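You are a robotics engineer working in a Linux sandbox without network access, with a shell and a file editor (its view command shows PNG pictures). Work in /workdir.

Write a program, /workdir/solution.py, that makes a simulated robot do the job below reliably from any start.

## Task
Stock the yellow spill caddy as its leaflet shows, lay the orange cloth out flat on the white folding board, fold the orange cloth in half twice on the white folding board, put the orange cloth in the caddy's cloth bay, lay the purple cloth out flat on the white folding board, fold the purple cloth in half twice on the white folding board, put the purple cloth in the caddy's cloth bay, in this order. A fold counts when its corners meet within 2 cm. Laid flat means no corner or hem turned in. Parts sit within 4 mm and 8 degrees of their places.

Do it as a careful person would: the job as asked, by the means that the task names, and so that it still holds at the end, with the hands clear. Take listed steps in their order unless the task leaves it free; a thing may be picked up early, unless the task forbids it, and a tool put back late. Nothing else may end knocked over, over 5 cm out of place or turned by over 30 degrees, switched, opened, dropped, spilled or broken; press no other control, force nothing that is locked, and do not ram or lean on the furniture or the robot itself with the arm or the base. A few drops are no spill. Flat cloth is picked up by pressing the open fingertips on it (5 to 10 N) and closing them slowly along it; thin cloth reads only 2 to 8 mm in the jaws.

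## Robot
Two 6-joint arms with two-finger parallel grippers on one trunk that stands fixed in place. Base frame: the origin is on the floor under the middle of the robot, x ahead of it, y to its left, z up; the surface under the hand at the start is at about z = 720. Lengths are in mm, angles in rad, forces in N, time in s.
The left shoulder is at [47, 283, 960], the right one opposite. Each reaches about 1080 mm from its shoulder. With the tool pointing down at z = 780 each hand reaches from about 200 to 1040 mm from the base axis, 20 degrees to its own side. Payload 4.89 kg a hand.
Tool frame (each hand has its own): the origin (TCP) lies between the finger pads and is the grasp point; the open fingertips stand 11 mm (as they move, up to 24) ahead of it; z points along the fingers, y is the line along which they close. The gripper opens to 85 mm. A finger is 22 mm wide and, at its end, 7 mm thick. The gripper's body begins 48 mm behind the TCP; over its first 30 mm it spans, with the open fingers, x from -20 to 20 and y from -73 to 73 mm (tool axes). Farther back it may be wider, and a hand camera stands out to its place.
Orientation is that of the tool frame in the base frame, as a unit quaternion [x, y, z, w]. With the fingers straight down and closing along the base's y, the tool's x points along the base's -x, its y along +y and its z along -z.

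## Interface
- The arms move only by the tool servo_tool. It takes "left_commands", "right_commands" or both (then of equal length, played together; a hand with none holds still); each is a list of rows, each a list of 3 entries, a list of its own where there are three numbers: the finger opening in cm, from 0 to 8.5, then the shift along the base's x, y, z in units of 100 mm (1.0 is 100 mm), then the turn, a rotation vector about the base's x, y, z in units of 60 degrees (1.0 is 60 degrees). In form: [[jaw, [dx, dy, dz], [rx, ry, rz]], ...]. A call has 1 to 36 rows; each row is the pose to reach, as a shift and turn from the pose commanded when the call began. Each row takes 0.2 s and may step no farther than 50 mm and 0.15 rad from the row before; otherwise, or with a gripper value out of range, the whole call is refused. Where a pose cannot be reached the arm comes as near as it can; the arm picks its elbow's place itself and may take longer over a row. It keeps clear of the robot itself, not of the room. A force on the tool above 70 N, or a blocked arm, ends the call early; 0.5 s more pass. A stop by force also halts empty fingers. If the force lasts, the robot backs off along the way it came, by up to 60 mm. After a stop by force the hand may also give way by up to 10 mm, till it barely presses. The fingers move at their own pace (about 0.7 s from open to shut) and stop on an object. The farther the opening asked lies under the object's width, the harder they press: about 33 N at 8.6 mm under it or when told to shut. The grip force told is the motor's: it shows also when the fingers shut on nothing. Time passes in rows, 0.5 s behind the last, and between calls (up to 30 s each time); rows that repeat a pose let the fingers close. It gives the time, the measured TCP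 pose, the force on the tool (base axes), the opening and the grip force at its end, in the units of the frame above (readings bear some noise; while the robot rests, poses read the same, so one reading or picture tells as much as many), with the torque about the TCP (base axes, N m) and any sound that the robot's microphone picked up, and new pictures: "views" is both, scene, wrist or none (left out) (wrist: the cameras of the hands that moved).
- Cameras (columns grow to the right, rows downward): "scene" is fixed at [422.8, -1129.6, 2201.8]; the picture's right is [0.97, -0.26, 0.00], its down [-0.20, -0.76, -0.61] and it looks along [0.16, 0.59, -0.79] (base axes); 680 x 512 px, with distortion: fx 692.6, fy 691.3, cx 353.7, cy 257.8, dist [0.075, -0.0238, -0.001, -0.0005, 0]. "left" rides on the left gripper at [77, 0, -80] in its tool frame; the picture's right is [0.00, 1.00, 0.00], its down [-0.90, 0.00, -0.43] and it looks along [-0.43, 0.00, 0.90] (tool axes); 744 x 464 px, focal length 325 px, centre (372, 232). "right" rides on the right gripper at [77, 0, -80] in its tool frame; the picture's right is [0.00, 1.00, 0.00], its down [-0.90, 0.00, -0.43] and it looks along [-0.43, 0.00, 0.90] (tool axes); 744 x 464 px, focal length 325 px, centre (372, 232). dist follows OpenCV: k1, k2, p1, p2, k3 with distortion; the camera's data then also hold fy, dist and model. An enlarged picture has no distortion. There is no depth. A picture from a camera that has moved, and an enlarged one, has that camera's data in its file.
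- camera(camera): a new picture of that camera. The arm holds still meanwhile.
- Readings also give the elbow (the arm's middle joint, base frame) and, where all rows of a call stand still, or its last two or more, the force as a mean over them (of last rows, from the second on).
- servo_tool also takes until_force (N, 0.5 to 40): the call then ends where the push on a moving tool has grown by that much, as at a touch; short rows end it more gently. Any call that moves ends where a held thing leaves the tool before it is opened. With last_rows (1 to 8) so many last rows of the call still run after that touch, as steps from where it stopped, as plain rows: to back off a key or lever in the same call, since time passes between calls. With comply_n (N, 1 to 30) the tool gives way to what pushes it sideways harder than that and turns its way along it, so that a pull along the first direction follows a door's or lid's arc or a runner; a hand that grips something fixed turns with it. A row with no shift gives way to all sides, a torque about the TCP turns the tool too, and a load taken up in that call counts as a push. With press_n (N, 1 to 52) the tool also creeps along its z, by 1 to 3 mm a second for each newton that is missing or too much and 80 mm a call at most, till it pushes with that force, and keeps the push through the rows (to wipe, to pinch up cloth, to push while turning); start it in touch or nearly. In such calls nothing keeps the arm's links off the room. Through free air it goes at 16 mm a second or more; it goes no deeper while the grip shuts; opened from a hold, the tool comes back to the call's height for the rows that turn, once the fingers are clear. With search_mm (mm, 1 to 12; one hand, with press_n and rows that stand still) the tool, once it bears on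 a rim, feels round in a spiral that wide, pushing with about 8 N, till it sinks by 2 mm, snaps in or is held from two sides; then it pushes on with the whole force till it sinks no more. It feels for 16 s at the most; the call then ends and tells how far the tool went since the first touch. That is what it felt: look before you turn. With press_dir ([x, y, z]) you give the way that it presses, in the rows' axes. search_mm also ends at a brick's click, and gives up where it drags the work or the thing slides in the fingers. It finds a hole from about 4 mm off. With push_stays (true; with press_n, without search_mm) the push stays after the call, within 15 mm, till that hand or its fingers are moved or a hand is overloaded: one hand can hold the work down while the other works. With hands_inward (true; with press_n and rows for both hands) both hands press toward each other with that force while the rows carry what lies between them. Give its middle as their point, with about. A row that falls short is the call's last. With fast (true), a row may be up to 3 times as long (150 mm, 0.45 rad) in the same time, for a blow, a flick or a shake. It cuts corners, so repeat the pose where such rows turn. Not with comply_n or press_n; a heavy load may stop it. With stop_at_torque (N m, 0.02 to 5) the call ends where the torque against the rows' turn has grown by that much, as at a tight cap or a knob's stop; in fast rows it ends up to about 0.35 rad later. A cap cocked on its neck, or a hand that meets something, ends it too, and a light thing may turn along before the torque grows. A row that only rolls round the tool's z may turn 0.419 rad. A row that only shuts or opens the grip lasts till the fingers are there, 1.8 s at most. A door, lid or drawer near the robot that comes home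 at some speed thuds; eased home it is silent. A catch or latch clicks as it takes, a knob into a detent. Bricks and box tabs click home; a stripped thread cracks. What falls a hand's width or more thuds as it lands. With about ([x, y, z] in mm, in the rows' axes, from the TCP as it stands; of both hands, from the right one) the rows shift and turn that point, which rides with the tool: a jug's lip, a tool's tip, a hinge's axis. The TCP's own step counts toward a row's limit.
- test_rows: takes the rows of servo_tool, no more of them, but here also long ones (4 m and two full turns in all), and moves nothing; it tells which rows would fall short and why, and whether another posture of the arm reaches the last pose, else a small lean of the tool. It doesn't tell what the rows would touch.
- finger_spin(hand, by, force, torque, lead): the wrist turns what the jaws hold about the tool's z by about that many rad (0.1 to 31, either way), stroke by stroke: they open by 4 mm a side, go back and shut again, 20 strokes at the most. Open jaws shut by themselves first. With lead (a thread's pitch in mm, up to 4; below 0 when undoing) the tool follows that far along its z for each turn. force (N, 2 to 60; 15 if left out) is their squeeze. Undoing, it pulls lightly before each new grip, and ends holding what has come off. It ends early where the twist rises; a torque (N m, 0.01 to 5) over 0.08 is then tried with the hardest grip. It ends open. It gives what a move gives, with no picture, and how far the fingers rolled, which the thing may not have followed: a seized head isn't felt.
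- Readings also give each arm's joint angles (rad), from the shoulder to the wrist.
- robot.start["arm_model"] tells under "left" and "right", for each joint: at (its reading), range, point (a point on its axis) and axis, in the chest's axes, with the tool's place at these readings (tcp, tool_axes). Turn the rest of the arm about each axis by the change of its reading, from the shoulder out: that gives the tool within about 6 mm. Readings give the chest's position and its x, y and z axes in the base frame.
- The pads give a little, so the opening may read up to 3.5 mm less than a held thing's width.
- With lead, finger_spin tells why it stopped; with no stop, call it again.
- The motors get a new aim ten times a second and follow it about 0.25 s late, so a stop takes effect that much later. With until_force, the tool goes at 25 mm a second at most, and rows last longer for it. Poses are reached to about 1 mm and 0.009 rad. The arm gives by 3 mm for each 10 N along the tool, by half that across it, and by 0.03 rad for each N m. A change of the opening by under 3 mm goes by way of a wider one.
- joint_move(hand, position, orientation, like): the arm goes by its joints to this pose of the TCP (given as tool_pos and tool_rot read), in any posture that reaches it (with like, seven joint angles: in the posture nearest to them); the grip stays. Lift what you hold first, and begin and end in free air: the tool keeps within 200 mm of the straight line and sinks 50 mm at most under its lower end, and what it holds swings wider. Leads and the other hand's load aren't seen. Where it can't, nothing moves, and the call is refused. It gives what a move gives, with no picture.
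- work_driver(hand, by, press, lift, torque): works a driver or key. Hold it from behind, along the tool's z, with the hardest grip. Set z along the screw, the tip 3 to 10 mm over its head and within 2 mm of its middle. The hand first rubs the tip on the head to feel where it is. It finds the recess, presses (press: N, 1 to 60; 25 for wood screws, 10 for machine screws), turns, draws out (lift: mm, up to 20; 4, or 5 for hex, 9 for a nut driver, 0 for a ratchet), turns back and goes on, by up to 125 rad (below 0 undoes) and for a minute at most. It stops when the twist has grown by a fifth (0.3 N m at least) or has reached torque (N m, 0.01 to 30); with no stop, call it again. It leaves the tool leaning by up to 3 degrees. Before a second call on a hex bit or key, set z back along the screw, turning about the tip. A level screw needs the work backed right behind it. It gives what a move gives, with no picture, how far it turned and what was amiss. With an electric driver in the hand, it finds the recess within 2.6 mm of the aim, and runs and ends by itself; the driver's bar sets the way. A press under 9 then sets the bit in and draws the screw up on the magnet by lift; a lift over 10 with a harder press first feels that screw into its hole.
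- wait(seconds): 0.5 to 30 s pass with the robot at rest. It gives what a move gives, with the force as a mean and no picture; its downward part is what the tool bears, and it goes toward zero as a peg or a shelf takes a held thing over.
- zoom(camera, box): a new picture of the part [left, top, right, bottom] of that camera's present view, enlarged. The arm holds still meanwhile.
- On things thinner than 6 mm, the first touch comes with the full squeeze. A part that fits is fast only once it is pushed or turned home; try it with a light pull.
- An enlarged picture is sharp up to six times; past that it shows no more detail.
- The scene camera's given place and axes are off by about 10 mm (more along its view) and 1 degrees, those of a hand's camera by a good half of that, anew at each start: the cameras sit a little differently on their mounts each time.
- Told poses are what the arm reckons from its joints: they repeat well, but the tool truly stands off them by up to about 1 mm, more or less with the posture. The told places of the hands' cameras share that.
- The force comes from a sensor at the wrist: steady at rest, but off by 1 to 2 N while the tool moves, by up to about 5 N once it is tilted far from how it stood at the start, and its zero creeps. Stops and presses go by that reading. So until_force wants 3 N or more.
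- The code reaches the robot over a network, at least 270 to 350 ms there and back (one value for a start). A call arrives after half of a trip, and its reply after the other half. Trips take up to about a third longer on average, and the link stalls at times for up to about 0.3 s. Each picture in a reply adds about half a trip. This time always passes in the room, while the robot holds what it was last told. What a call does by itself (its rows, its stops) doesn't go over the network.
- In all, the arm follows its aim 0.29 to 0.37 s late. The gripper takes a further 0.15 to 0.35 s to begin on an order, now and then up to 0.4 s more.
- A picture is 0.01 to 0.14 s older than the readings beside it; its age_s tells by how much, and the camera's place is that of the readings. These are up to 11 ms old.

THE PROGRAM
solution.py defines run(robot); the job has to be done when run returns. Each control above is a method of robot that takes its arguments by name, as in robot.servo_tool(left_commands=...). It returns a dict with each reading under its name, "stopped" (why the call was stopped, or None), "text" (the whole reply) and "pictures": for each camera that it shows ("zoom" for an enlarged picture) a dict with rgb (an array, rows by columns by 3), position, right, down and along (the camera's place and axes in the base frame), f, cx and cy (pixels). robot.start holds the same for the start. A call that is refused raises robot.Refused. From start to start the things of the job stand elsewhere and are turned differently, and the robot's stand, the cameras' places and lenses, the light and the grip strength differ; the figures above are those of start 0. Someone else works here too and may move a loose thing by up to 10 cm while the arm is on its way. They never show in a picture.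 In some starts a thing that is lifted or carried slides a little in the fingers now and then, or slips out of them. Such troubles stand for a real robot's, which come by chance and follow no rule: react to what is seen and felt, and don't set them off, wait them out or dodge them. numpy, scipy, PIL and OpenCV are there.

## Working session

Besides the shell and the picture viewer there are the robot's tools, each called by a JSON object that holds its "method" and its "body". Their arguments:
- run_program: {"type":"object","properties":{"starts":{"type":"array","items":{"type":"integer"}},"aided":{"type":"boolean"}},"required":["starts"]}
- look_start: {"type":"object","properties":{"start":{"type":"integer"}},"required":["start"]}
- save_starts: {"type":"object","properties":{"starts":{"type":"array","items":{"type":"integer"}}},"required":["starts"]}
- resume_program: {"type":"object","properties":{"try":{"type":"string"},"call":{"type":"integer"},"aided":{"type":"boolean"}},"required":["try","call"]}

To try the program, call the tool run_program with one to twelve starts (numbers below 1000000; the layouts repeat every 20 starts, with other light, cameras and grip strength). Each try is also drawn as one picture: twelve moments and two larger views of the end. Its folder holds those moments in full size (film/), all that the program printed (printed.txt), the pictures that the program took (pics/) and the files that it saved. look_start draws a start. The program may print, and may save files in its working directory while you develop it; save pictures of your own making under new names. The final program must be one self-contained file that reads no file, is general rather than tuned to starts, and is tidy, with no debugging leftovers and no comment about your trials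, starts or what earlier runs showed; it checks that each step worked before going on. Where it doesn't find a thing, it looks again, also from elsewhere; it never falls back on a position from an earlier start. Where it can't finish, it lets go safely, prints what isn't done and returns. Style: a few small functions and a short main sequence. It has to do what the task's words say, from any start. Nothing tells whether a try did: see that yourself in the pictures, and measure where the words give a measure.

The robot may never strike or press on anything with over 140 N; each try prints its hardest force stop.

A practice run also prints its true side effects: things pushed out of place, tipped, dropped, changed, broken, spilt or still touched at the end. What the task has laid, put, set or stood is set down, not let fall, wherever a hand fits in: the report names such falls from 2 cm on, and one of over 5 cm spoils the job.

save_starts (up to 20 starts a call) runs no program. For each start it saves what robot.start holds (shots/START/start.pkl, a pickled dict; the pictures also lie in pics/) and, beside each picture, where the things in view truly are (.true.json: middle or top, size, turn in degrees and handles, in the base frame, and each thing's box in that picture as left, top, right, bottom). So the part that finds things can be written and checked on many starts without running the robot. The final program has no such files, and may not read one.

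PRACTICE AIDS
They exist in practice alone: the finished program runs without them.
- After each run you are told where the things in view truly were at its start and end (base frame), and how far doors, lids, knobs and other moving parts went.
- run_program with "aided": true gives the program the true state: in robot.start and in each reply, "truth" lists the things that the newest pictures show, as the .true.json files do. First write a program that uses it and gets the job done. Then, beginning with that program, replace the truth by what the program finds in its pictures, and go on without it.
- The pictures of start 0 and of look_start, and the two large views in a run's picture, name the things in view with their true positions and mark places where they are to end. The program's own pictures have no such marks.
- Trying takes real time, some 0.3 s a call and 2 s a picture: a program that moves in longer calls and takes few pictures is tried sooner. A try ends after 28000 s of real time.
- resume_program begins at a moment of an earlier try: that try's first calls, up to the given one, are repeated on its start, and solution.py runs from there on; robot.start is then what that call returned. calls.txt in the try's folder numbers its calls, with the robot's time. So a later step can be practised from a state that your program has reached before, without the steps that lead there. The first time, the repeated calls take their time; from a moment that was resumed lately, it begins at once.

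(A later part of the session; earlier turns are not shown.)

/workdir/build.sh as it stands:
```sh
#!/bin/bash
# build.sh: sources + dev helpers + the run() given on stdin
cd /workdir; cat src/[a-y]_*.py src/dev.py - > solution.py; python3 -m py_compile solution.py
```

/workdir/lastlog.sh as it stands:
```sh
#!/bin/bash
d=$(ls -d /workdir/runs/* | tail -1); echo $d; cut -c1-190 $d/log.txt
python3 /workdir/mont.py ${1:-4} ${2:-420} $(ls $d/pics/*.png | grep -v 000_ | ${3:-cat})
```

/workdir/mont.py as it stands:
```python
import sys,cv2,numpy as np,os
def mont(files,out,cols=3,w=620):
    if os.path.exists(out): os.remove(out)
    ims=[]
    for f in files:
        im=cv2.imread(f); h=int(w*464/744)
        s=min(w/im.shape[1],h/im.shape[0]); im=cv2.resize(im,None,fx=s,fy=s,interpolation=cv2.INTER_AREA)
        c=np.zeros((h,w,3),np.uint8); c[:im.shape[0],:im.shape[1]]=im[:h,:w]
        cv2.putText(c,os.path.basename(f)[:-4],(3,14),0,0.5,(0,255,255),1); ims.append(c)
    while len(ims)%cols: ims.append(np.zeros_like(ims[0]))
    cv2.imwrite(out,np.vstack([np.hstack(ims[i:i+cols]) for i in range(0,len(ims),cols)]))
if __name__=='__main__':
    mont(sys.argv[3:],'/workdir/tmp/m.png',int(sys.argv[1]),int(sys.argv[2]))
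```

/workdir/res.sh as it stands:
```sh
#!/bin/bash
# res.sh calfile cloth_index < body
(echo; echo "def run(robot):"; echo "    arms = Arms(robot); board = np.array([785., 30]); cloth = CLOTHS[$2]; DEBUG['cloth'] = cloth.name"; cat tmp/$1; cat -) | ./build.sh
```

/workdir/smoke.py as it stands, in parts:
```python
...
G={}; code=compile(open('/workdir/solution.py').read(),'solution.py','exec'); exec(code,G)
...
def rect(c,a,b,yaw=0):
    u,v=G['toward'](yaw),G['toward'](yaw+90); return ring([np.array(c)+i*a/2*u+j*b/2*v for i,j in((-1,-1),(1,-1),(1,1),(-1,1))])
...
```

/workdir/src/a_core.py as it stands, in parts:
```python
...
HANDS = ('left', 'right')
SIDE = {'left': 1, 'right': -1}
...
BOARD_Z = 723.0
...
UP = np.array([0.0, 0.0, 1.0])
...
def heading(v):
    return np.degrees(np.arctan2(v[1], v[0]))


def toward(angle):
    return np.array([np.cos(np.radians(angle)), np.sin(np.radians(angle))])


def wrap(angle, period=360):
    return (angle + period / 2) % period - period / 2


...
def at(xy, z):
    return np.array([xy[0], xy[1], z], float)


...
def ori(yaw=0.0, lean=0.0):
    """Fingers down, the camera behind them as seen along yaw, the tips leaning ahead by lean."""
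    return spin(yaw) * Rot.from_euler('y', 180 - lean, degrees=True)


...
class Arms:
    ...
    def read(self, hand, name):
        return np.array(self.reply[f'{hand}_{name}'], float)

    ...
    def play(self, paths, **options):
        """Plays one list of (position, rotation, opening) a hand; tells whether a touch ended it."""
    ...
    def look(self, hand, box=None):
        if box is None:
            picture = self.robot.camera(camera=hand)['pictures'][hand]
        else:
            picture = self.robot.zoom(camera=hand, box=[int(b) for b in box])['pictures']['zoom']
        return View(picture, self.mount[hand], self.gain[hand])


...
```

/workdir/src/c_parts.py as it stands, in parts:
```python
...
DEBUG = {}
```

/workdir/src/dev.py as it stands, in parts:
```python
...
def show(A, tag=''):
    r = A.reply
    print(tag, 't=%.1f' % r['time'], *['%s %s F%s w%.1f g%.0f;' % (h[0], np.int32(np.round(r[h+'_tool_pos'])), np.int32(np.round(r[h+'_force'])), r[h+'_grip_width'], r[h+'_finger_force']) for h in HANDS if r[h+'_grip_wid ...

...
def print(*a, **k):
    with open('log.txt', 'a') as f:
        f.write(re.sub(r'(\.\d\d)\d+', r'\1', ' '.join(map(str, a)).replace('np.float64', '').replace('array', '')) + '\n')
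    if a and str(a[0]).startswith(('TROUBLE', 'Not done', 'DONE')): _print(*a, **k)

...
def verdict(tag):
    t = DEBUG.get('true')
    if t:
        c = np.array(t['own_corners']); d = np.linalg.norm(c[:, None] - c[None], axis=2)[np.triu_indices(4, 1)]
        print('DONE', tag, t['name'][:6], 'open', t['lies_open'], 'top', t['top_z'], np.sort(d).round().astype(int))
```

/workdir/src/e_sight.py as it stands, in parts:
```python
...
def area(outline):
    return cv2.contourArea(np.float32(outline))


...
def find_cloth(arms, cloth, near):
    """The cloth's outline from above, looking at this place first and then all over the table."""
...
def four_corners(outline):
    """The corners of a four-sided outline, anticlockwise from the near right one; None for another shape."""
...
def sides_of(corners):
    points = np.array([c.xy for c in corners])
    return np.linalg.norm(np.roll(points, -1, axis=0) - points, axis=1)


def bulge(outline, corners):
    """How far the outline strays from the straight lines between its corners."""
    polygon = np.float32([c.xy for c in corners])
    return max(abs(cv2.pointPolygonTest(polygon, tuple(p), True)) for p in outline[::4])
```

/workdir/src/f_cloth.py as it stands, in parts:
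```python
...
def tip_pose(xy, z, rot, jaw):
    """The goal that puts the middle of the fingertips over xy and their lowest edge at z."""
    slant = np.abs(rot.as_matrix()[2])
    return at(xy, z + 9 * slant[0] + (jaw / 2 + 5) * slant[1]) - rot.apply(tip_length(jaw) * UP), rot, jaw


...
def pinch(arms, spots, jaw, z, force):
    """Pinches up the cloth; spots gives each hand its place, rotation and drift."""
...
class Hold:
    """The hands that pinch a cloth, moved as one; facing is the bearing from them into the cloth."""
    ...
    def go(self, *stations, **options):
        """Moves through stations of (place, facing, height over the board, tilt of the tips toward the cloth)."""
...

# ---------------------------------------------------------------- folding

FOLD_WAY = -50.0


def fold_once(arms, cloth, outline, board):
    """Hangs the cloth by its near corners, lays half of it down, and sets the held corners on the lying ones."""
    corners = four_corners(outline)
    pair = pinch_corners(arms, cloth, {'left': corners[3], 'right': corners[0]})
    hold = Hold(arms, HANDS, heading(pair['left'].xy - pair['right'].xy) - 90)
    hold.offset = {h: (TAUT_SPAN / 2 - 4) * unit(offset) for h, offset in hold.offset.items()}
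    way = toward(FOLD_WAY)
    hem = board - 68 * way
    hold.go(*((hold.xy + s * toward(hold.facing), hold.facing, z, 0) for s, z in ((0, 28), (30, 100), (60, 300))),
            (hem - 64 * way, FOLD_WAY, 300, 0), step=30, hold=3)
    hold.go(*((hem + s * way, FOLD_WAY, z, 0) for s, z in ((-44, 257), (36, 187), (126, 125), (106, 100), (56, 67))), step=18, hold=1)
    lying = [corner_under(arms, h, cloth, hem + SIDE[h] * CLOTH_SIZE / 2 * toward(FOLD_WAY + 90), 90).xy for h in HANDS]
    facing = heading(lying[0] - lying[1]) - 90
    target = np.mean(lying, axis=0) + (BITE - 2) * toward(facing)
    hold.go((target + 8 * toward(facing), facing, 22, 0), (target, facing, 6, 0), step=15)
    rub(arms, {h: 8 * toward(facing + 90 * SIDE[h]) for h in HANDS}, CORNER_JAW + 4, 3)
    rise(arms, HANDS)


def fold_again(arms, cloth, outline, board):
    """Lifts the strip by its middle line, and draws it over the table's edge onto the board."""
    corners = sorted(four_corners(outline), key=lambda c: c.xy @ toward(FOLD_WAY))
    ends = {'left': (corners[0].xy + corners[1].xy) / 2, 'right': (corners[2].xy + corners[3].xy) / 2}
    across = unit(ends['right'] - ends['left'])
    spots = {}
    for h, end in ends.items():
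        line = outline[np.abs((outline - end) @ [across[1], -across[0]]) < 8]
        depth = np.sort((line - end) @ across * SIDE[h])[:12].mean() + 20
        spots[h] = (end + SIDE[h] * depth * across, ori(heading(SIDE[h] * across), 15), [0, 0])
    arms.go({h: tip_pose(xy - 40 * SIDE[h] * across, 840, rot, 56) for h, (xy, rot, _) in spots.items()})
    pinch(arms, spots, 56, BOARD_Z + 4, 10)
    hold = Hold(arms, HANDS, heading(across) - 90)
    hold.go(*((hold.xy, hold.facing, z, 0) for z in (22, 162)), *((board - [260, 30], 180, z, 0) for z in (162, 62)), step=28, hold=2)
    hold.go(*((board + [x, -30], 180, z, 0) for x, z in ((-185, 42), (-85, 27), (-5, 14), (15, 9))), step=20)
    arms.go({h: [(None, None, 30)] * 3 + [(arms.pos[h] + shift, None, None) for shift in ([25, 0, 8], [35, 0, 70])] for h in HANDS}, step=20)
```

View /workdir/tmp/m.png

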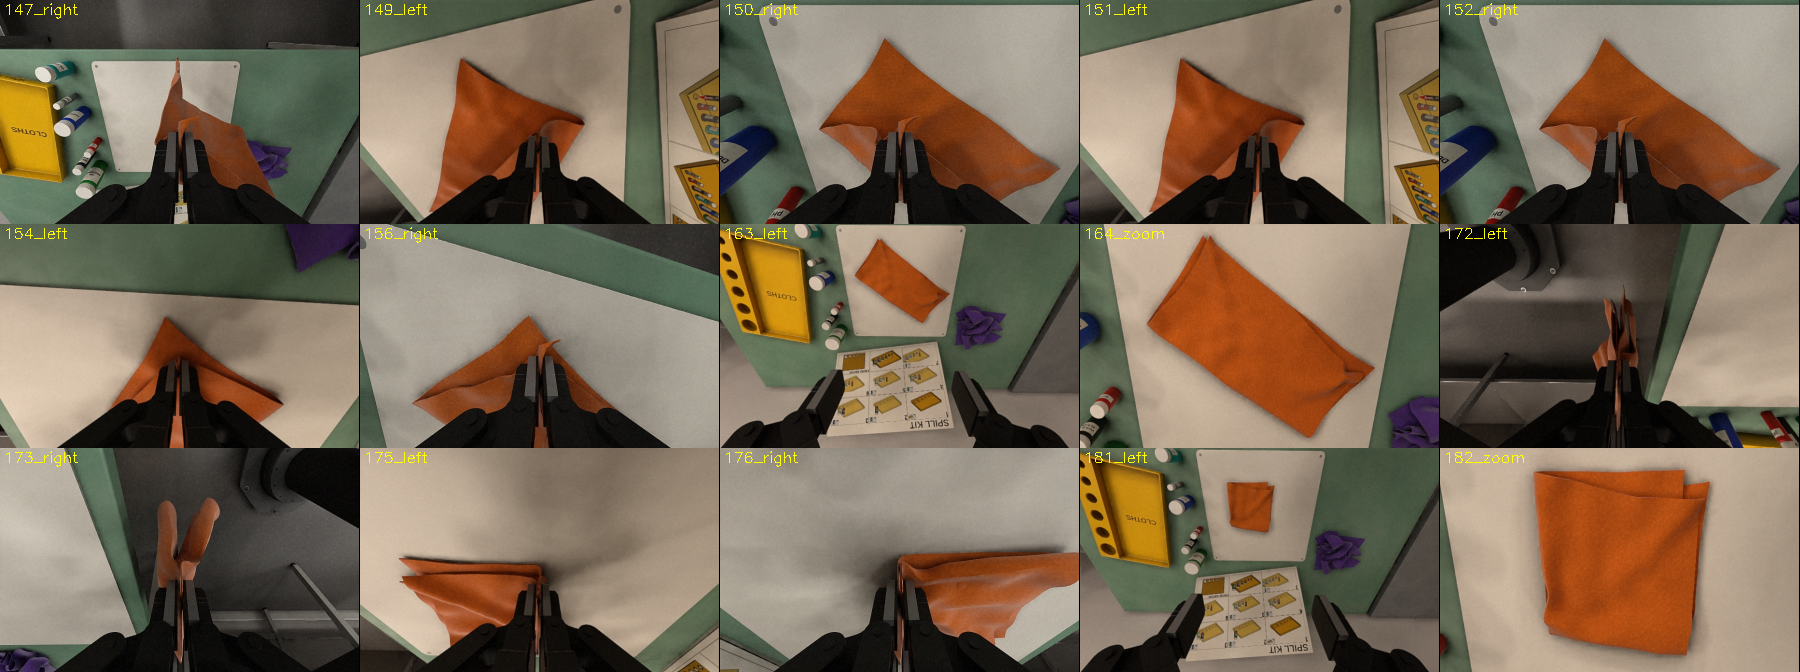

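```bash
cd /workdir && cp src/f_cloth.py tmp/f_cloth_foldB.py && python3 - <<'EOF'
p='src/f_cloth.py'; s=open(p).read()
s=s[:s.index("# ---------------------------------------------------------------- folding")]
open(p,'w').write(s.rstrip()+'\n')
open('src/g_fold.py','w').write('''

# ---------------------------------------------------------------- folding

FIRST_SPINE = -42.0


def pinch_line(arms, outline, point, across, jaw, lean):
    """Pinches up a ridge along the line through this point, with a hand just inside each of the cloth's edges."""
    line = outline[np.abs((outline - point) @ toward(across + 90)) < 10]
    spots = {}
    for h in HANDS:
        inward = across + 90 - 90 * SIDE[h]
        depths = (line - point) @ toward(inward)
        spots[h] = (point + (depths[depths < depths.min() + 30].mean() + 20) * toward(inward), ori(inward, lean), [0, 0])
    arms.go({h: tip_pose(xy + rot.apply([40, 0, 0])[:2], 840, rot, jaw) for h, (xy, rot, _) in spots.items()})
    pinch(arms, spots, jaw, BOARD_Z + 3, 10)
    if DEBUG.get('views'): [arms.look(h) for h in HANDS]
    return Hold(arms, HANDS, across - 90)


def comb(hold, board, y, *stations):
    """Lifts the ridge till both halves hang, draws them over the table's edge and through the stations, and lets go."""
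    arms = hold.arms
    hold.go(*((hold.xy, hold.facing, z, 0) for z in (22, 162)), *((board + [-260, y], 180, z, 0) for z in (162, 62)), step=28, hold=2)
    hold.go(*((board + [x, y], 180, z, 0) for x, z in ((-185, 42), (-85, 27))), *stations, step=20)
    on = at(-toward(hold.facing), 0)
    arms.go({h: [(None, None, 30)] * 3 + [(arms.pos[h] + s * on + z * UP, None, None) for s, z in ((25, 8), (35, 70))] for h in HANDS}, step=20)


def fold_once(arms, cloth, outline, board):
    c = [corner.xy for corner in four_corners(outline)]
    left, right = (c[2] + c[3]) / 2, (c[0] + c[1]) / 2
    hold = pinch_line(arms, outline, (left + right) / 2, heading(right - left), 44, 0)
    end = board - [20, 0] + 75 * toward(FIRST_SPINE)
    comb(hold, board, 10, *((end - s * toward(FIRST_SPINE * share), 180 + FIRST_SPINE * turned, z, 0)
                           for s, share, turned, z in ((70, 0.7, 0.45, 20), (25, 1, 1, 14), (0, 1, 1, 8))))


def fold_again(arms, cloth, outline, board):
    c = sorted((corner.xy for corner in four_corners(outline)), key=lambda xy: xy @ toward(FIRST_SPINE))
    across = wrap(heading(c[0] - c[1]) + 90, 180)
    hold = pinch_line(arms, outline, (c[0] + c[1]) / 2, across, 56, 15)
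    comb(hold, board, -30, *((board + [x, -30], 180, z, 0) for x, z in ((-5, 14), (15, 9))))
''')
EOF
cat tmp/script.py
./res.sh cal0.txt 0 <<'EOF'
    DEBUG['views'] = 1
    try:
        outline = find_cloth(arms, cloth, board)
        fold_once(arms, cloth, outline, board)
        outline = find_cloth(arms, cloth, board); verdict('once')
        print('   ', [c.xy for c in four_corners(outline)], sides_of(four_corners(outline)), area(outline), bulge(outline, four_corners(outline)))
        fold_again(arms, cloth, outline, board)
        outline = find_cloth(arms, cloth, board); verdict('twice')
        print('   ', [c.xy for c in four_corners(outline)], sides_of(four_corners(outline)), area(outline), bulge(outline, four_corners(outline)))
    except Failed as e: print('Not done', e)
EOF
cp tmp/script.py tmp/script_flat.py
cat > tmp/script.py <<'EOF'
seq=[rect([790,28],275,275),rect([765,30],138,277,-42),rect([745,0],138,138)]
G['find_cloth']=lambda *a: seq.pop(0)
EOF
python3 smoke.py; cat tmp/log.txt
```

```text
seq=[ring([(864,229),(1009,255),(958,425),(866,414)]),ring([(760,170),(1009,255),(958,425),(866,414)]),rect((770,30),260,250),rect((800,-400),140,140),rect((785,30),280,280),rect((785,30),140,280,-50),rect((757,0),140,140),rect((757,0),140,140),rect((757,0),140,140)]
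G['find_cloth']=lambda arms,*a: (G['look_at'](arms,'left',[785,30,723],540,0,-5,G['ABOVE_FINGERS']),seq.pop(0))[1]
G['calibrate']=lambda *a: np.array([785.,30])
def cu(arms,hand,cloth,xy,within):
    arms.look(hand); return G['Corner'](np.array(xy),G['heading'](arms.rot[hand].apply([-1,0,0])),90,1)
G['corner_under']=cu
smoke ok 50 [('left', 'comb', 'fold_once', 'stretch', (850, 50, 750)), ('left', 'comb', 'fold_once', 'stretch', (850, 50, 800)), ('left', 'comb', 'fold_once', 'stretch', (900, 50, 750))]
   press t=6.9 l [790 146 751] F[0 0 0] w44.0 g0; r [790 -90 751] F[0 0 0] w44.0 g0; 
   rubbed t=9.8 l [790 146 751] F[0 0 0] w2.4 g30; r [790 -90 751] F[0 0 0] w2.4 g30; 
   pinched t=11.3 l [790 146 756] F[0 0 0] w2.4 g30; r [790 -90 756] F[0 0 0] w2.4 g30; 
   moved t=16.8 l [525 158 809] F[0 0 0] w2.4 g30; r [525 -78 809] F[0 0 0] w2.4 g30; 
   moved t=22.5 l [899  67 755] F[0 0 0] w2.4 g30; r [ 742 -108  755] F[0 0 0] w2.4 g30; 
    [([621. , -26.8]), ([ 723.6, -119.1]), ([909. ,  86.8]), ([806.4, 179.1])] [138. 277. 138. 277.] 38225.99 4.12e-05
   press t=32.3 l [725  66 750] F[0 0 0] w56.0 g0; r [805  -6 750] F[0 0 0] w56.0 g0; 
   rubbed t=35.2 l [725  66 750] F[0 0 0] w2.4 g30; r [805  -6 750] F[0 0 0] w2.4 g30; 
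   pinched t=36.7 l [725  66 755] F[0 0 0] w2.4 g30; r [805  -6 755] F[0 0 0] w2.4 g30; 
   moved t=42.6 l [525  54 811] F[0 0 0] w2.4 g30; r [525 -54 811] F[0 0 0] w2.4 g30; 
   moved t=46.9 l [800  54 758] F[0 0 0] w2.4 g30; r [800 -54 758] F[0 0 0] w2.4 g30; 
    [([676., -69.]), ([814., -69.]), ([814.,  69.]), ([676.,  69.])] [138. 138. 138. 138.] 19044.0 0.0
```

```bash
cd /workdir && python3 - <<'EOF'
p='src/g_fold.py'; s=open(p).read()
s=s.replace("180 + FIRST_SPINE * turned, z, 0)","180 + FIRST_SPINE * turned, z, -10)")
open(p,'w').write(s)
EOF
./res.sh cal0.txt 0 <<'EOF'
    DEBUG['views'] = 1
    try:
        outline = find_cloth(arms, cloth, board)
        fold_once(arms, cloth, outline, board)
        outline = find_cloth(arms, cloth, board); verdict('once')
        print('   ', [c.xy for c in four_corners(outline)], sides_of(four_corners(outline)), area(outline), bulge(outline, four_corners(outline)))
        fold_again(arms, cloth, outline, board)
        outline = find_cloth(arms, cloth, board); verdict('twice')
        print('   ', [c.xy for c in four_corners(outline)], sides_of(four_corners(outline)), area(outline), bulge(outline, four_corners(outline)))
    except Failed as e: print('Not done', e)
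EOF
python3 smoke.py
```

```text
smoke ok 49 []
```

{"method": "resume_program", "body": {"try": "runs/044_start0", "call": 104, "aided": true}}

```text
start 0: the program ran to its end; ended at 296 s after 40 calls; force stops 0; side effects: none; picture: runs/050_start0/film.png
truly, at the start (base frame, mm): spill caddy middle [798.0, -406.0, 735.0], turned -102.0 degrees; granule shaker middle [936.0, -196.0, 772.0], turned -97.0 degrees; degreaser bottle middle [741.0, -199.0, 767.0], turned -84.0 degrees; glove tube middle [620.0, -204.0, 762.0], turned -105.0 degrees; waste bag tube middle [879.0, -211.0, 762.0], turned -90.0 degrees; test strip tube middle [834.0, -180.0, 755.0], turned -93.0 degrees; bag tie tube middle [692.0, -209.0, 757.0], turned -108.0 degrees; orange cloth middle [704.0, 321.0, 736.0], its own corners [[745.0, 402.0, 721.0], [621.0, 398.0, 721.0], [648.0, 230.0, 724.0], [787.0, 245.0, 747.0]], 34% lying open; white folding board top [785.0, 30.0, 723.0], turned -90.0 degrees; caddy's cloth bay top [805.0, -376.0, 724.0], turned -102.0 degrees; purple cloth middle [919.0, 318.0, 733.0], its own corners [[958.0, 425.0, 732.0], [866.0, 414.0, 721.0], [864.0, 229.0, 721.0], [1009.0, 255.0, 721.0]], 34% lying open
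truly, at the end (base frame, mm): spill caddy middle [798.0, -406.0, 735.0], turned -102.0 degrees; granule shaker middle [936.0, -196.0, 772.0], turned -97.0 degrees; degreaser bottle middle [741.0, -199.0, 767.0], turned -84.0 degrees; glove tube middle [620.0, -204.0, 762.0], turned -105.0 degrees; waste bag tube middle [879.0, -211.0, 762.0], turned -90.0 degrees; test strip tube middle [834.0, -180.0, 755.0], turned -93.0 degrees; bag tie tube middle [692.0, -209.0, 757.0], turned -108.0 degrees; orange cloth middle [756.0, -9.0, 729.0], its own corners [[669.0, 25.0, 725.0], [706.0, 66.0, 727.0], [689.0, 67.0, 733.0], [701.0, 62.0, 726.0]], 29% lying open; white folding board top [785.0, 30.0, 723.0], turned -90.0 degrees; caddy's cloth bay top [805.0, -376.0, 724.0], turned -102.0 degrees; purple cloth middle [919.0, 318.0, 733.0], its own corners [[958.0, 425.0, 732.0], [866.0, 414.0, 721.0], [864.0, 229.0, 721.0], [1009.0, 255.0, 721.0]], 34% lying open
DONE once orange open 0.54 top 737.0 [ 22  38 258 277 283 302]
DONE twice orange open 0.29 top 751.0 [ 6 15 18 47 49 55]
```

```bash
cd /workdir; ./lastlog.sh 4 420 "tail -16"
```

```text
/workdir/runs/050_start0
      true [[928, 171, 732], [653, 161, 726], [658, -116, 729], [930, -106, 724]] open 0.99 top 734.0 d [275 394 277 277 385 272]
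   press t=212.4 l [793 136 746] F[-2  0 12] w44.3 g2; r [794 -97 746] F[-2 -1 13] w45.1 g2; 
   rubbed t=221.8 l [793 136 748] F[ 0  0 10] w8.1 g8; r [794 -96 749] F[ 0  1 10] w2.4 g33; 
   pinched t=225.9 l [793 136 749] F[ 0 -2  3] w1.9 g6; r [793 -97 749] F[0 0 3] w2.4 g32; 
      true [[906, 177, 727], [662, 155, 726], [682, -119, 729], [911, -104, 724]] open 0.87 top 738.0 d [245 371 281 275 359 230]
   moved t=232.5 l [525 157 807] F[0 0 0] w1.9 g6; r [525 -76 808] F[0 0 1] w2.4 g33; 
      true [[526, 197, 664], [526, 172, 639], [536, -105, 672], [541, -84, 662]] open 0.12 top 797.0 d [ 35 302 281 279 257  24]
      true [[523, 197, 664], [524, 172, 639], [536, -105, 672], [541, -84, 662]] open 0.12 top 797.0 d [ 35 302 282 279 258  24]
   moved t=239.3 l [895  69 756] F[0 0 0] w1.9 g6; r [ 739 -104  756] F[-1  0  0] w2.4 g33; 
      true [[846, 171, 724], [808, 171, 726], [644, -54, 730], [648, -32, 727]] open 0.52 top 745.0 d [ 38 302 284 278 258  23]
      true [[846, 171, 724], [808, 171, 726], [643, -52, 730], [648, -31, 727]] open 0.54 top 737.0 d [ 38 302 283 277 258  22]
DONE once orange open 0.54 top 737.0 [ 22  38 258 277 283 302]
    [([647.5, -53.6]), ([ 740.1, -129.1]), ([924.8,  76.8]), ([809.7, 170.1])] [119.5 276.7 148.1 276.3] 38446.52 20.79
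   press t=262.4 l [734  54 745] F[-3  0 11] w57.5 g3; r [819  -7 746] F[ 0 -1 10] w56.7 g3; 
   rubbed t=268.0 l [733  55 750] F[ 0 -2 10] w3.2 g32; r [820  -7 751] F[-2 -1 11] w3.2 g32; 
   pinched t=269.6 l [732  56 750] F[ 1 -2  2] w3.2 g33; r [819  -7 751] F[0 0 2] w3.2 g33; 
      true [[836, 155, 724], [790, 151, 726], [655, -26, 730], [661, -10, 724]] open 0.44 top 753.0 d [ 46 256 241 223 206  18]
   moved t=276.7 l [524  53 809] F[ 0 -1  0] w3.2 g33; r [525 -54 809] F[0 1 1] w2.7 g33; 
      true [[542, 31, 643], [531, 67, 681], [507, 63, 675], [515, 65, 686]] open 0.1 top 811.0 d [53 57 61 25 17 14]
      true [[542, 31, 643], [531, 67, 681], [506, 63, 675], [515, 65, 686]] open 0.1 top 811.0 d [53 58 61 26 17 14]
   moved t=282.1 l [800  54 759] F[ 0 -1  0] w3.5 g33; r [800 -53 758] F[0 0 1] w2.7 g33; 
      true [[670, 25, 725], [708, 67, 727], [690, 67, 732], [703, 62, 726]] open 0.25 top 761.0 d [57 47 50 19  7 15]
      true [[669, 25, 725], [706, 66, 727], [689, 67, 733], [701, 62, 726]] open 0.29 top 751.0 d [55 47 49 18  6 15]
DONE twice orange open 0.29 top 751.0 [ 6 15 18 47 49 55]
    [([675.6, -64.7]), ([818. , -78.1]), ([827.3,  68.7]), ([690.2,  62.4])] [143.  147.  137.2 127.9] 20773.76 16.14
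```

View /workdir/tmp/m.png

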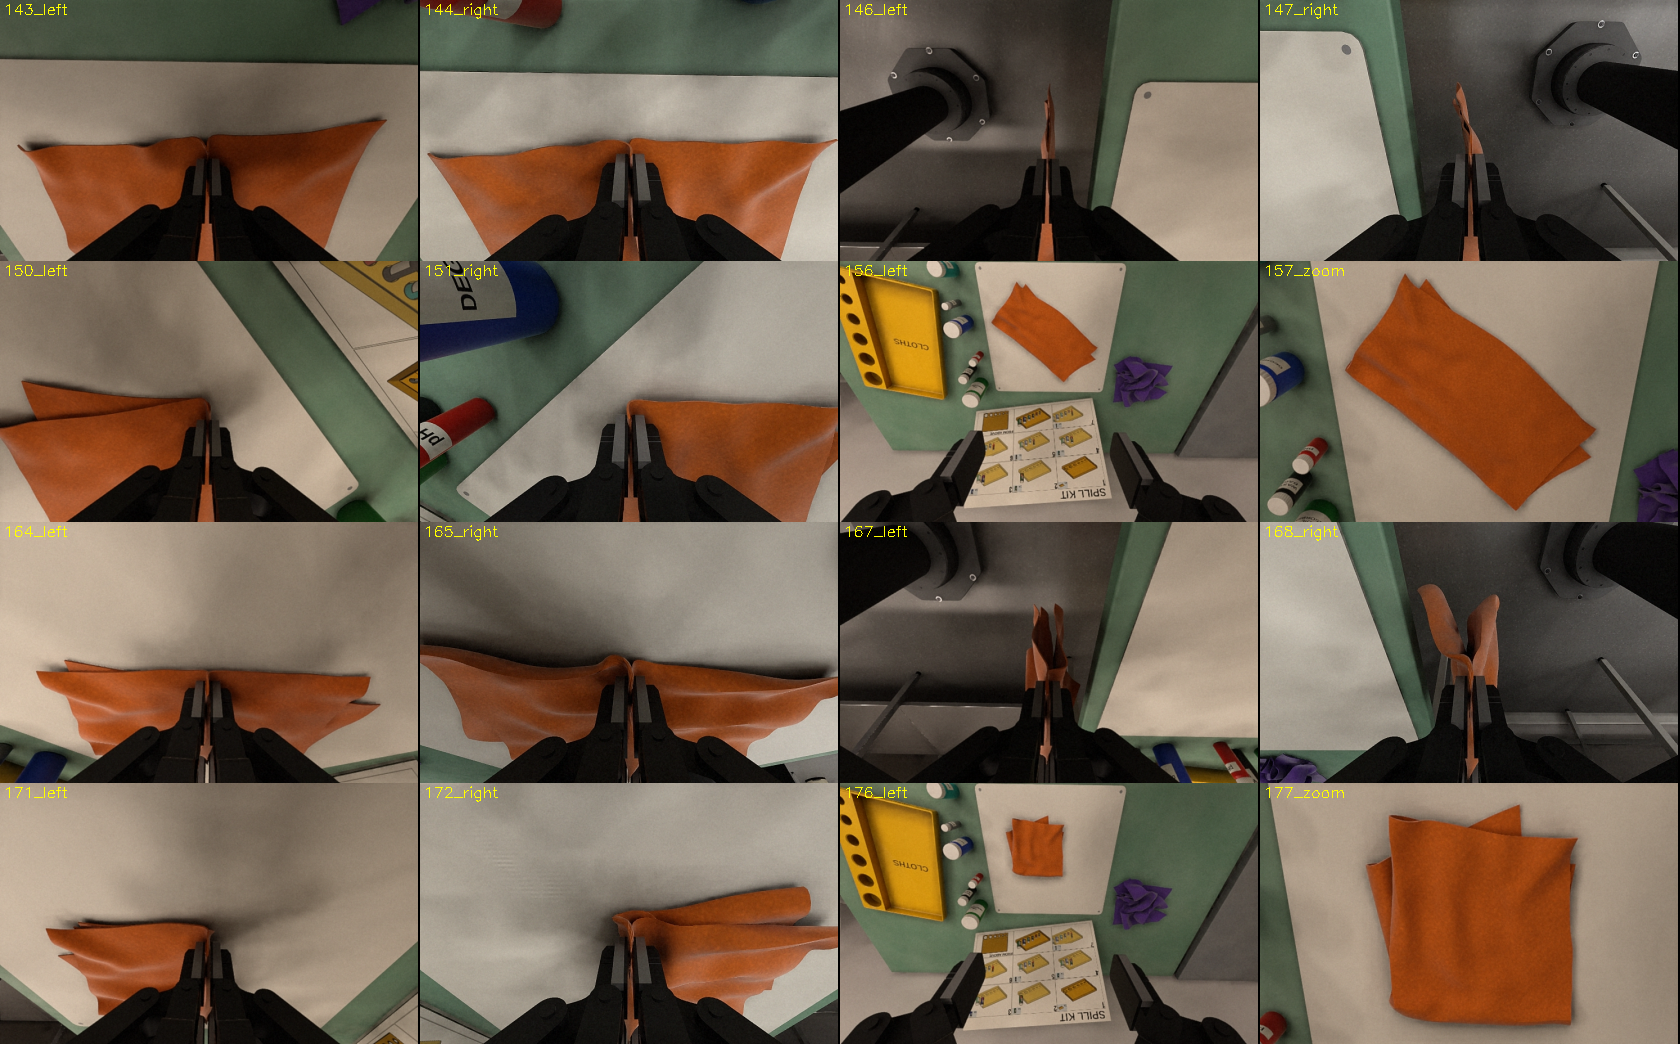

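```bash
cd /workdir && ./res.sh cal0.txt 0 <<'EOF'
    def true():
        arms.look('left'); return np.array(DEBUG['true']['own_corners'])[:, :2]
    def tq(tag):
        print('   ', tag, *[(h[0], (arms.rot[h].inv().apply(arms.read(h, 'torque')) * 1000).round(), arms.rot[h].inv().apply(arms.read(h, 'force')).round(), 'tilt %.2f' % np.degrees(arms.rot[h].apply([0, 1, 0])[2])) for h in HANDS])
    c = true()
    for jaw, force, drift in ((44, 10, 3), (44, 6, 3), (60, 10, 3), (32, 10, 3), (44, 15, 3), (44, 4, 3), (72, 7, 3)):
        print('== jaw', jaw, 'force', force)
        ends = {'left': (c[0] + c[1]) / 2, 'right': (c[2] + c[3]) / 2}
        a = heading(ends['right'] - ends['left'])
        spots = {h: (ends[h] + 22 * SIDE[h] * toward(a), ori(a + 90 - 90 * SIDE[h], 0), -drift * SIDE[h] * toward(a) * [1, 1] * -1) for h in HANDS}
        arms.go({h: [tip_pose(xy, BOARD_Z + 2 + r, rot, jaw) for r in (70, 30, 3)] for h, (xy, rot, _) in spots.items()}, step=40)
        tq('air')
        arms.go({h: (None, None, None) for h in HANDS}, hold=2, press_n=force); tq('press')
        shares = np.minimum(np.arange(1, 11) / 7, 1)
        arms.play({h: [(arms.pos[h] + at(share * spots[h][2], 0) + arms.rot[h].apply([0.15 * (row % 2), 0, 0]), arms.rot[h], jaw * (1 - share)) for row, share in enumerate(shares)] for h in HANDS}, press_n=force)
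        show(arms, '   rubbed')
        d = true(); u = toward(a + 90)
        print('    moved far/near L %.0f %.0f R %.0f %.0f; mismatch L %.0f R %.0f; lateral %.0f %.0f' % ((c[0]-d[0])@u, (d[1]-c[1])@u, (c[3]-d[3])@u, (d[2]-c[2])@u,
              (d[0]+d[1]-2*arms.pos['left'][:2])@u, (d[2]+d[3]-2*arms.pos['right'][:2])@u, (d[0]-d[1])@toward(a), (d[3]-d[2])@toward(a)))
        arms.play({h: [(arms.pos[h] - at(share * spots[h][2], 0) + arms.rot[h].apply([0.15 * (row % 2), 0, 0]), arms.rot[h], (jaw + 6) * share) for row, share in enumerate(shares)] for h in HANDS}, press_n=4)
        arms.go({h: (arms.pos[h] + 60 * UP, None, None) for h in HANDS})
        c = true()
EOF
```

```text
(no output)
```

{"method": "resume_program", "body": {"try": "runs/044_start0", "call": 104, "aided": true}}

```text
start 0: the program ran to its end; ended at 334 s after 50 calls; force stops 0; side effects: none; picture: runs/051_start0/film.png
truly, at the start (base frame, mm): spill caddy middle [798.0, -406.0, 735.0], turned -102.0 degrees; granule shaker middle [936.0, -196.0, 772.0], turned -97.0 degrees; degreaser bottle middle [741.0, -199.0, 767.0], turned -84.0 degrees; glove tube middle [620.0, -204.0, 762.0], turned -105.0 degrees; waste bag tube middle [879.0, -211.0, 762.0], turned -90.0 degrees; test strip tube middle [834.0, -180.0, 755.0], turned -93.0 degrees; bag tie tube middle [692.0, -209.0, 757.0], turned -108.0 degrees; orange cloth middle [704.0, 321.0, 736.0], its own corners [[745.0, 402.0, 721.0], [621.0, 398.0, 721.0], [648.0, 230.0, 724.0], [787.0, 245.0, 747.0]], 34% lying open; white folding board top [785.0, 30.0, 723.0], turned -90.0 degrees; caddy's cloth bay top [805.0, -376.0, 724.0], turned -102.0 degrees; purple cloth middle [919.0, 318.0, 733.0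], its own corners [[958.0, 425.0, 732.0], [866.0, 414.0, 721.0], [864.0, 229.0, 721.0], [1009.0, 255.0, 721.0]], 34% lying open
truly, at the end (base frame, mm): spill caddy middle [798.0, -406.0, 735.0], turned -102.0 degrees; granule shaker middle [936.0, -196.0, 772.0], turned -97.0 degrees; degreaser bottle middle [741.0, -199.0, 767.0], turned -84.0 degrees; glove tube middle [620.0, -204.0, 762.0], turned -105.0 degrees; waste bag tube middle [879.0, -211.0, 762.0], turned -90.0 degrees; test strip tube middle [834.0, -180.0, 755.0], turned -93.0 degrees; bag tie tube middle [692.0, -209.0, 757.0], turned -108.0 degrees; orange cloth middle [798.0, 17.0, 727.0], its own corners [[932.0, 159.0, 731.0], [677.0, 158.0, 726.0], [677.0, -115.0, 730.0], [919.0, -117.0, 725.0]], 89% lying open; white folding board top [785.0, 30.0, 723.0], turned -90.0 degrees; caddy's cloth bay top [805.0, -376.0, 724.0], turned -102.0 degrees; purple cloth middle [919.0, 318.0, 733.0], its own corners [[958.0, 425.0, 732.0], [866.0, 414.0, 721.0], [864.0, 229.0, 721.0], [1009.0, 255.0, 721.0]], 34% lying open; spill kit leaflet middle [1116.0, -14.0, 853.0], turned -81.0 degrees
```

```bash
cd /workdir; ./lastlog.sh 5 360 "tail -15"
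```

```text
/workdir/runs/051_start0
      true [[928, 171, 732], [653, 161, 726], [658, -116, 729], [930, -106, 724]] open 0.99 top 734.0 d [275 394 277 277 385 272]
== jaw 44 force 10
    air ('l', ([  9.,  50., -10.]), ([-0.,  0.,  0.]), 'tilt 0.24') ('r', ([  0., -30., -10.]), ([ 0., -0., -0.]), 'tilt 0.00')
    press ('l', ([259.,  84., -10.]), ([  1.,  -2., -12.]), 'tilt 0.08') ('r', ([-160.,  -31.,  -10.]), ([ -1.,   1., -13.]), 'tilt -0.08')
   rubbed t=213.4 l [791 141 748] F[0 0 9] w2.4 g29; r [795 -87 749] F[ 0 -2 11] w1.9 g33; 
      true [[914, 173, 727], [673, 163, 726], [677, -117, 728], [915, -108, 724]] open 0.89 top 741.0 d [241 375 281 280 363 238]
    moved far/near L 14 20 R 15 19; mismatch L 5 R 2; lateral -7 -6
      true [[928, 170, 730], [657, 160, 726], [660, -114, 730], [927, -108, 724]] open 0.98 top 733.0 d [271 390 278 274 380 267]
== jaw 44 force 6
    air ('l', ([  0.,   0., -20.]), ([0., 0., 0.]), 'tilt 0.08') ('r', ([ 20., -40., -20.]), ([ 0.,  0., -0.]), 'tilt -0.00')
    press ('l', ([160.,  71.,  11.]), ([ 0., -1., -7.]), 'tilt 0.08') ('r', ([-80., -10., -10.]), ([ 1.,  1., -8.]), 'tilt -0.08')
   rubbed t=229.5 l [793 140 748] F[1 0 5] w2.4 g26; r [794 -87 748] F[ 0 -1  8] w1.9 g28; 
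      true [[916, 171, 728], [674, 163, 726], [676, -117, 728], [913, -110, 724]] open 0.88 top 740.0 d [242 375 281 280 363 237]
    moved far/near L 12 17 R 14 16; mismatch L 3 R -0; lateral -7 -6
      true [[930, 169, 730], [658, 160, 726], [659, -113, 730], [927, -109, 724]] open 0.98 top 732.0 d [272 391 278 273 380 268]
== jaw 60 force 10
    air ('l', ([-40.,  60., -10.]), ([-0.,  0., -0.]), 'tilt 0.24') ('r', ([-10.,  20., -10.]), ([-0., -0., -0.]), 'tilt 0.16')
    press ('l', ([180.,  89.,   2.]), ([  0.,  -1., -13.]), 'tilt 0.24') ('r', ([-160.,   10.,  -31.]), ([  1.,   2., -13.]), 'tilt 0.00')
   rubbed t=249.8 l [795 139 748] F[1 0 9] w2.7 g7; r [794 -86 749] F[-1 -2 11] w1.9 g32; 
      true [[904, 172, 726], [688, 163, 726], [689, -115, 729], [900, -110, 724]] open 0.79 top 751.0 d [216 359 282 278 346 211]
    moved far/near L 26 30 R 27 30; mismatch L 3 R 2; lateral -10 -6
      true [[934, 162, 729], [663, 156, 726], [669, -120, 730], [922, -115, 724]] open 0.94 top 736.0 d [271 387 277 276 375 253]
== jaw 32 force 10
    air ('l', ([ 20.,  90., -10.]), ([-0.,  0.,  0.]), 'tilt -0.08') ('r', ([ -0., -10., -20.]), ([ 0., -0., -1.]), 'tilt -0.32')
    press ('l', ([111., 149.,   0.]), ([  0.,  -2., -13.]), 'tilt 0.00') ('r', ([-130.,   21.,  -40.]), ([  1.,   3., -13.]), 'tilt -0.24')
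   rubbed t=271.0 l [799 134 748] F[0 0 9] w2.4 g33; r [797 -93 748] F[-1 -2 11] w1.9 g33; 
      true [[922, 166, 729], [679, 159, 726], [678, -119, 729], [917, -115, 724]] open 0.87 top 739.0 d [243 375 281 278 363 239]
    moved far/near L 12 16 R 5 9; mismatch L 3 R 2; lateral -10 -7
      true [[935, 163, 729], [665, 156, 727], [670, -119, 730], [927, -114, 725]] open 0.95 top 733.0 d [270 387 277 275 376 257]
== jaw 44 force 15
    air ('l', ([-30.,  40., -10.]), ([-0., -0., -0.]), 'tilt -0.16') ('r', ([ 40., -30., -20.]), ([ 0.,  0., -1.]), 'tilt 0.08')
    press ('l', ([220., 149.,   0.]), ([  0.,  -1., -18.]), 'tilt 0.16') ('r', ([-140.,  -29.,  -30.]), ([  0.,   1., -16.]), 'tilt -0.24')
   rubbed t=290.9 l [801 135 748] F[ 0  2 15] w7.6 g6; r [799 -92 749] F[-2 -2 15] w2.7 g26; 
      true [[920, 166, 727], [680, 157, 726], [687, -122, 728], [912, -116, 724]] open 0.86 top 739.0 d [240 370 282 279 358 225]
    moved far/near L 15 15 R 15 17; mismatch L -2 R 1; lateral -10 -7
      true [[937, 162, 731], [667, 157, 726], [665, -116, 730], [928, -115, 725]] open 0.95 top 734.0 d [270 389 277 273 377 263]
== jaw 44 force 4
    air ('l', ([11., 60., -0.]), ([-0.,  0.,  0.]), 'tilt -0.08') ('r', ([ 19., -70., -10.]), ([ 1.,  0., -0.]), 'tilt 0.24')
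    press ('l', ([ 21.,  90., -10.]), ([-0., -0., -3.]), 'tilt 0.00') ('r', ([ 70.,  -2., -10.]), ([ 0.,  0., -2.]), 'tilt 0.08')
   rubbed t=305.0 l [802 135 748] F[-1  0  4] w2.4 g30; r [797 -91 749] F[ 0 -1  4] w2.4 g32; 
      true [[925, 161, 729], [681, 158, 726], [685, -123, 727], [908, -119, 724]] open 0.85 top 740.0 d [244 372 281 281 358 223]
    moved far/near L 12 14 R 20 20; mismatch L 1 R -0; lateral -8 -8
      true [[941, 158, 729], [668, 157, 727], [664, -116, 730], [927, -119, 725]] open 0.96 top 733.0 d [273 390 277 273 378 263]
== jaw 72 force 7
    air ('l', ([  2.,  50., -10.]), ([-0.,  0., -0.]), 'tilt -0.24') ('r', ([   7., -100.,  -20.]), ([ 1.,  0., -0.]), 'tilt 0.24')
    press ('l', ([183.,  84.,  19.]), ([ 1., -1., -8.]), 'tilt -0.16') ('r', ([-29.,  21., -20.]), ([ 2.,  1., -9.]), 'tilt -0.08')
   rubbed t=326.5 l [805 133 748] F[1 0 7] w2.7 g6; r [797 -92 749] F[-1 -2  7] w7.6 g22; 
      true [[905, 164, 725], [703, 162, 725], [697, -117, 729], [895, -119, 724]] open 0.75 top 758.0 d [202 350 283 279 340 198]
    moved far/near L 36 35 R 32 33; mismatch L -4 R 0; lateral -9 -4
      true [[932, 159, 731], [677, 158, 726], [677, -115, 730], [919, -117, 725]] open 0.89 top 747.0 d [255 374 276 273 366 242]
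```

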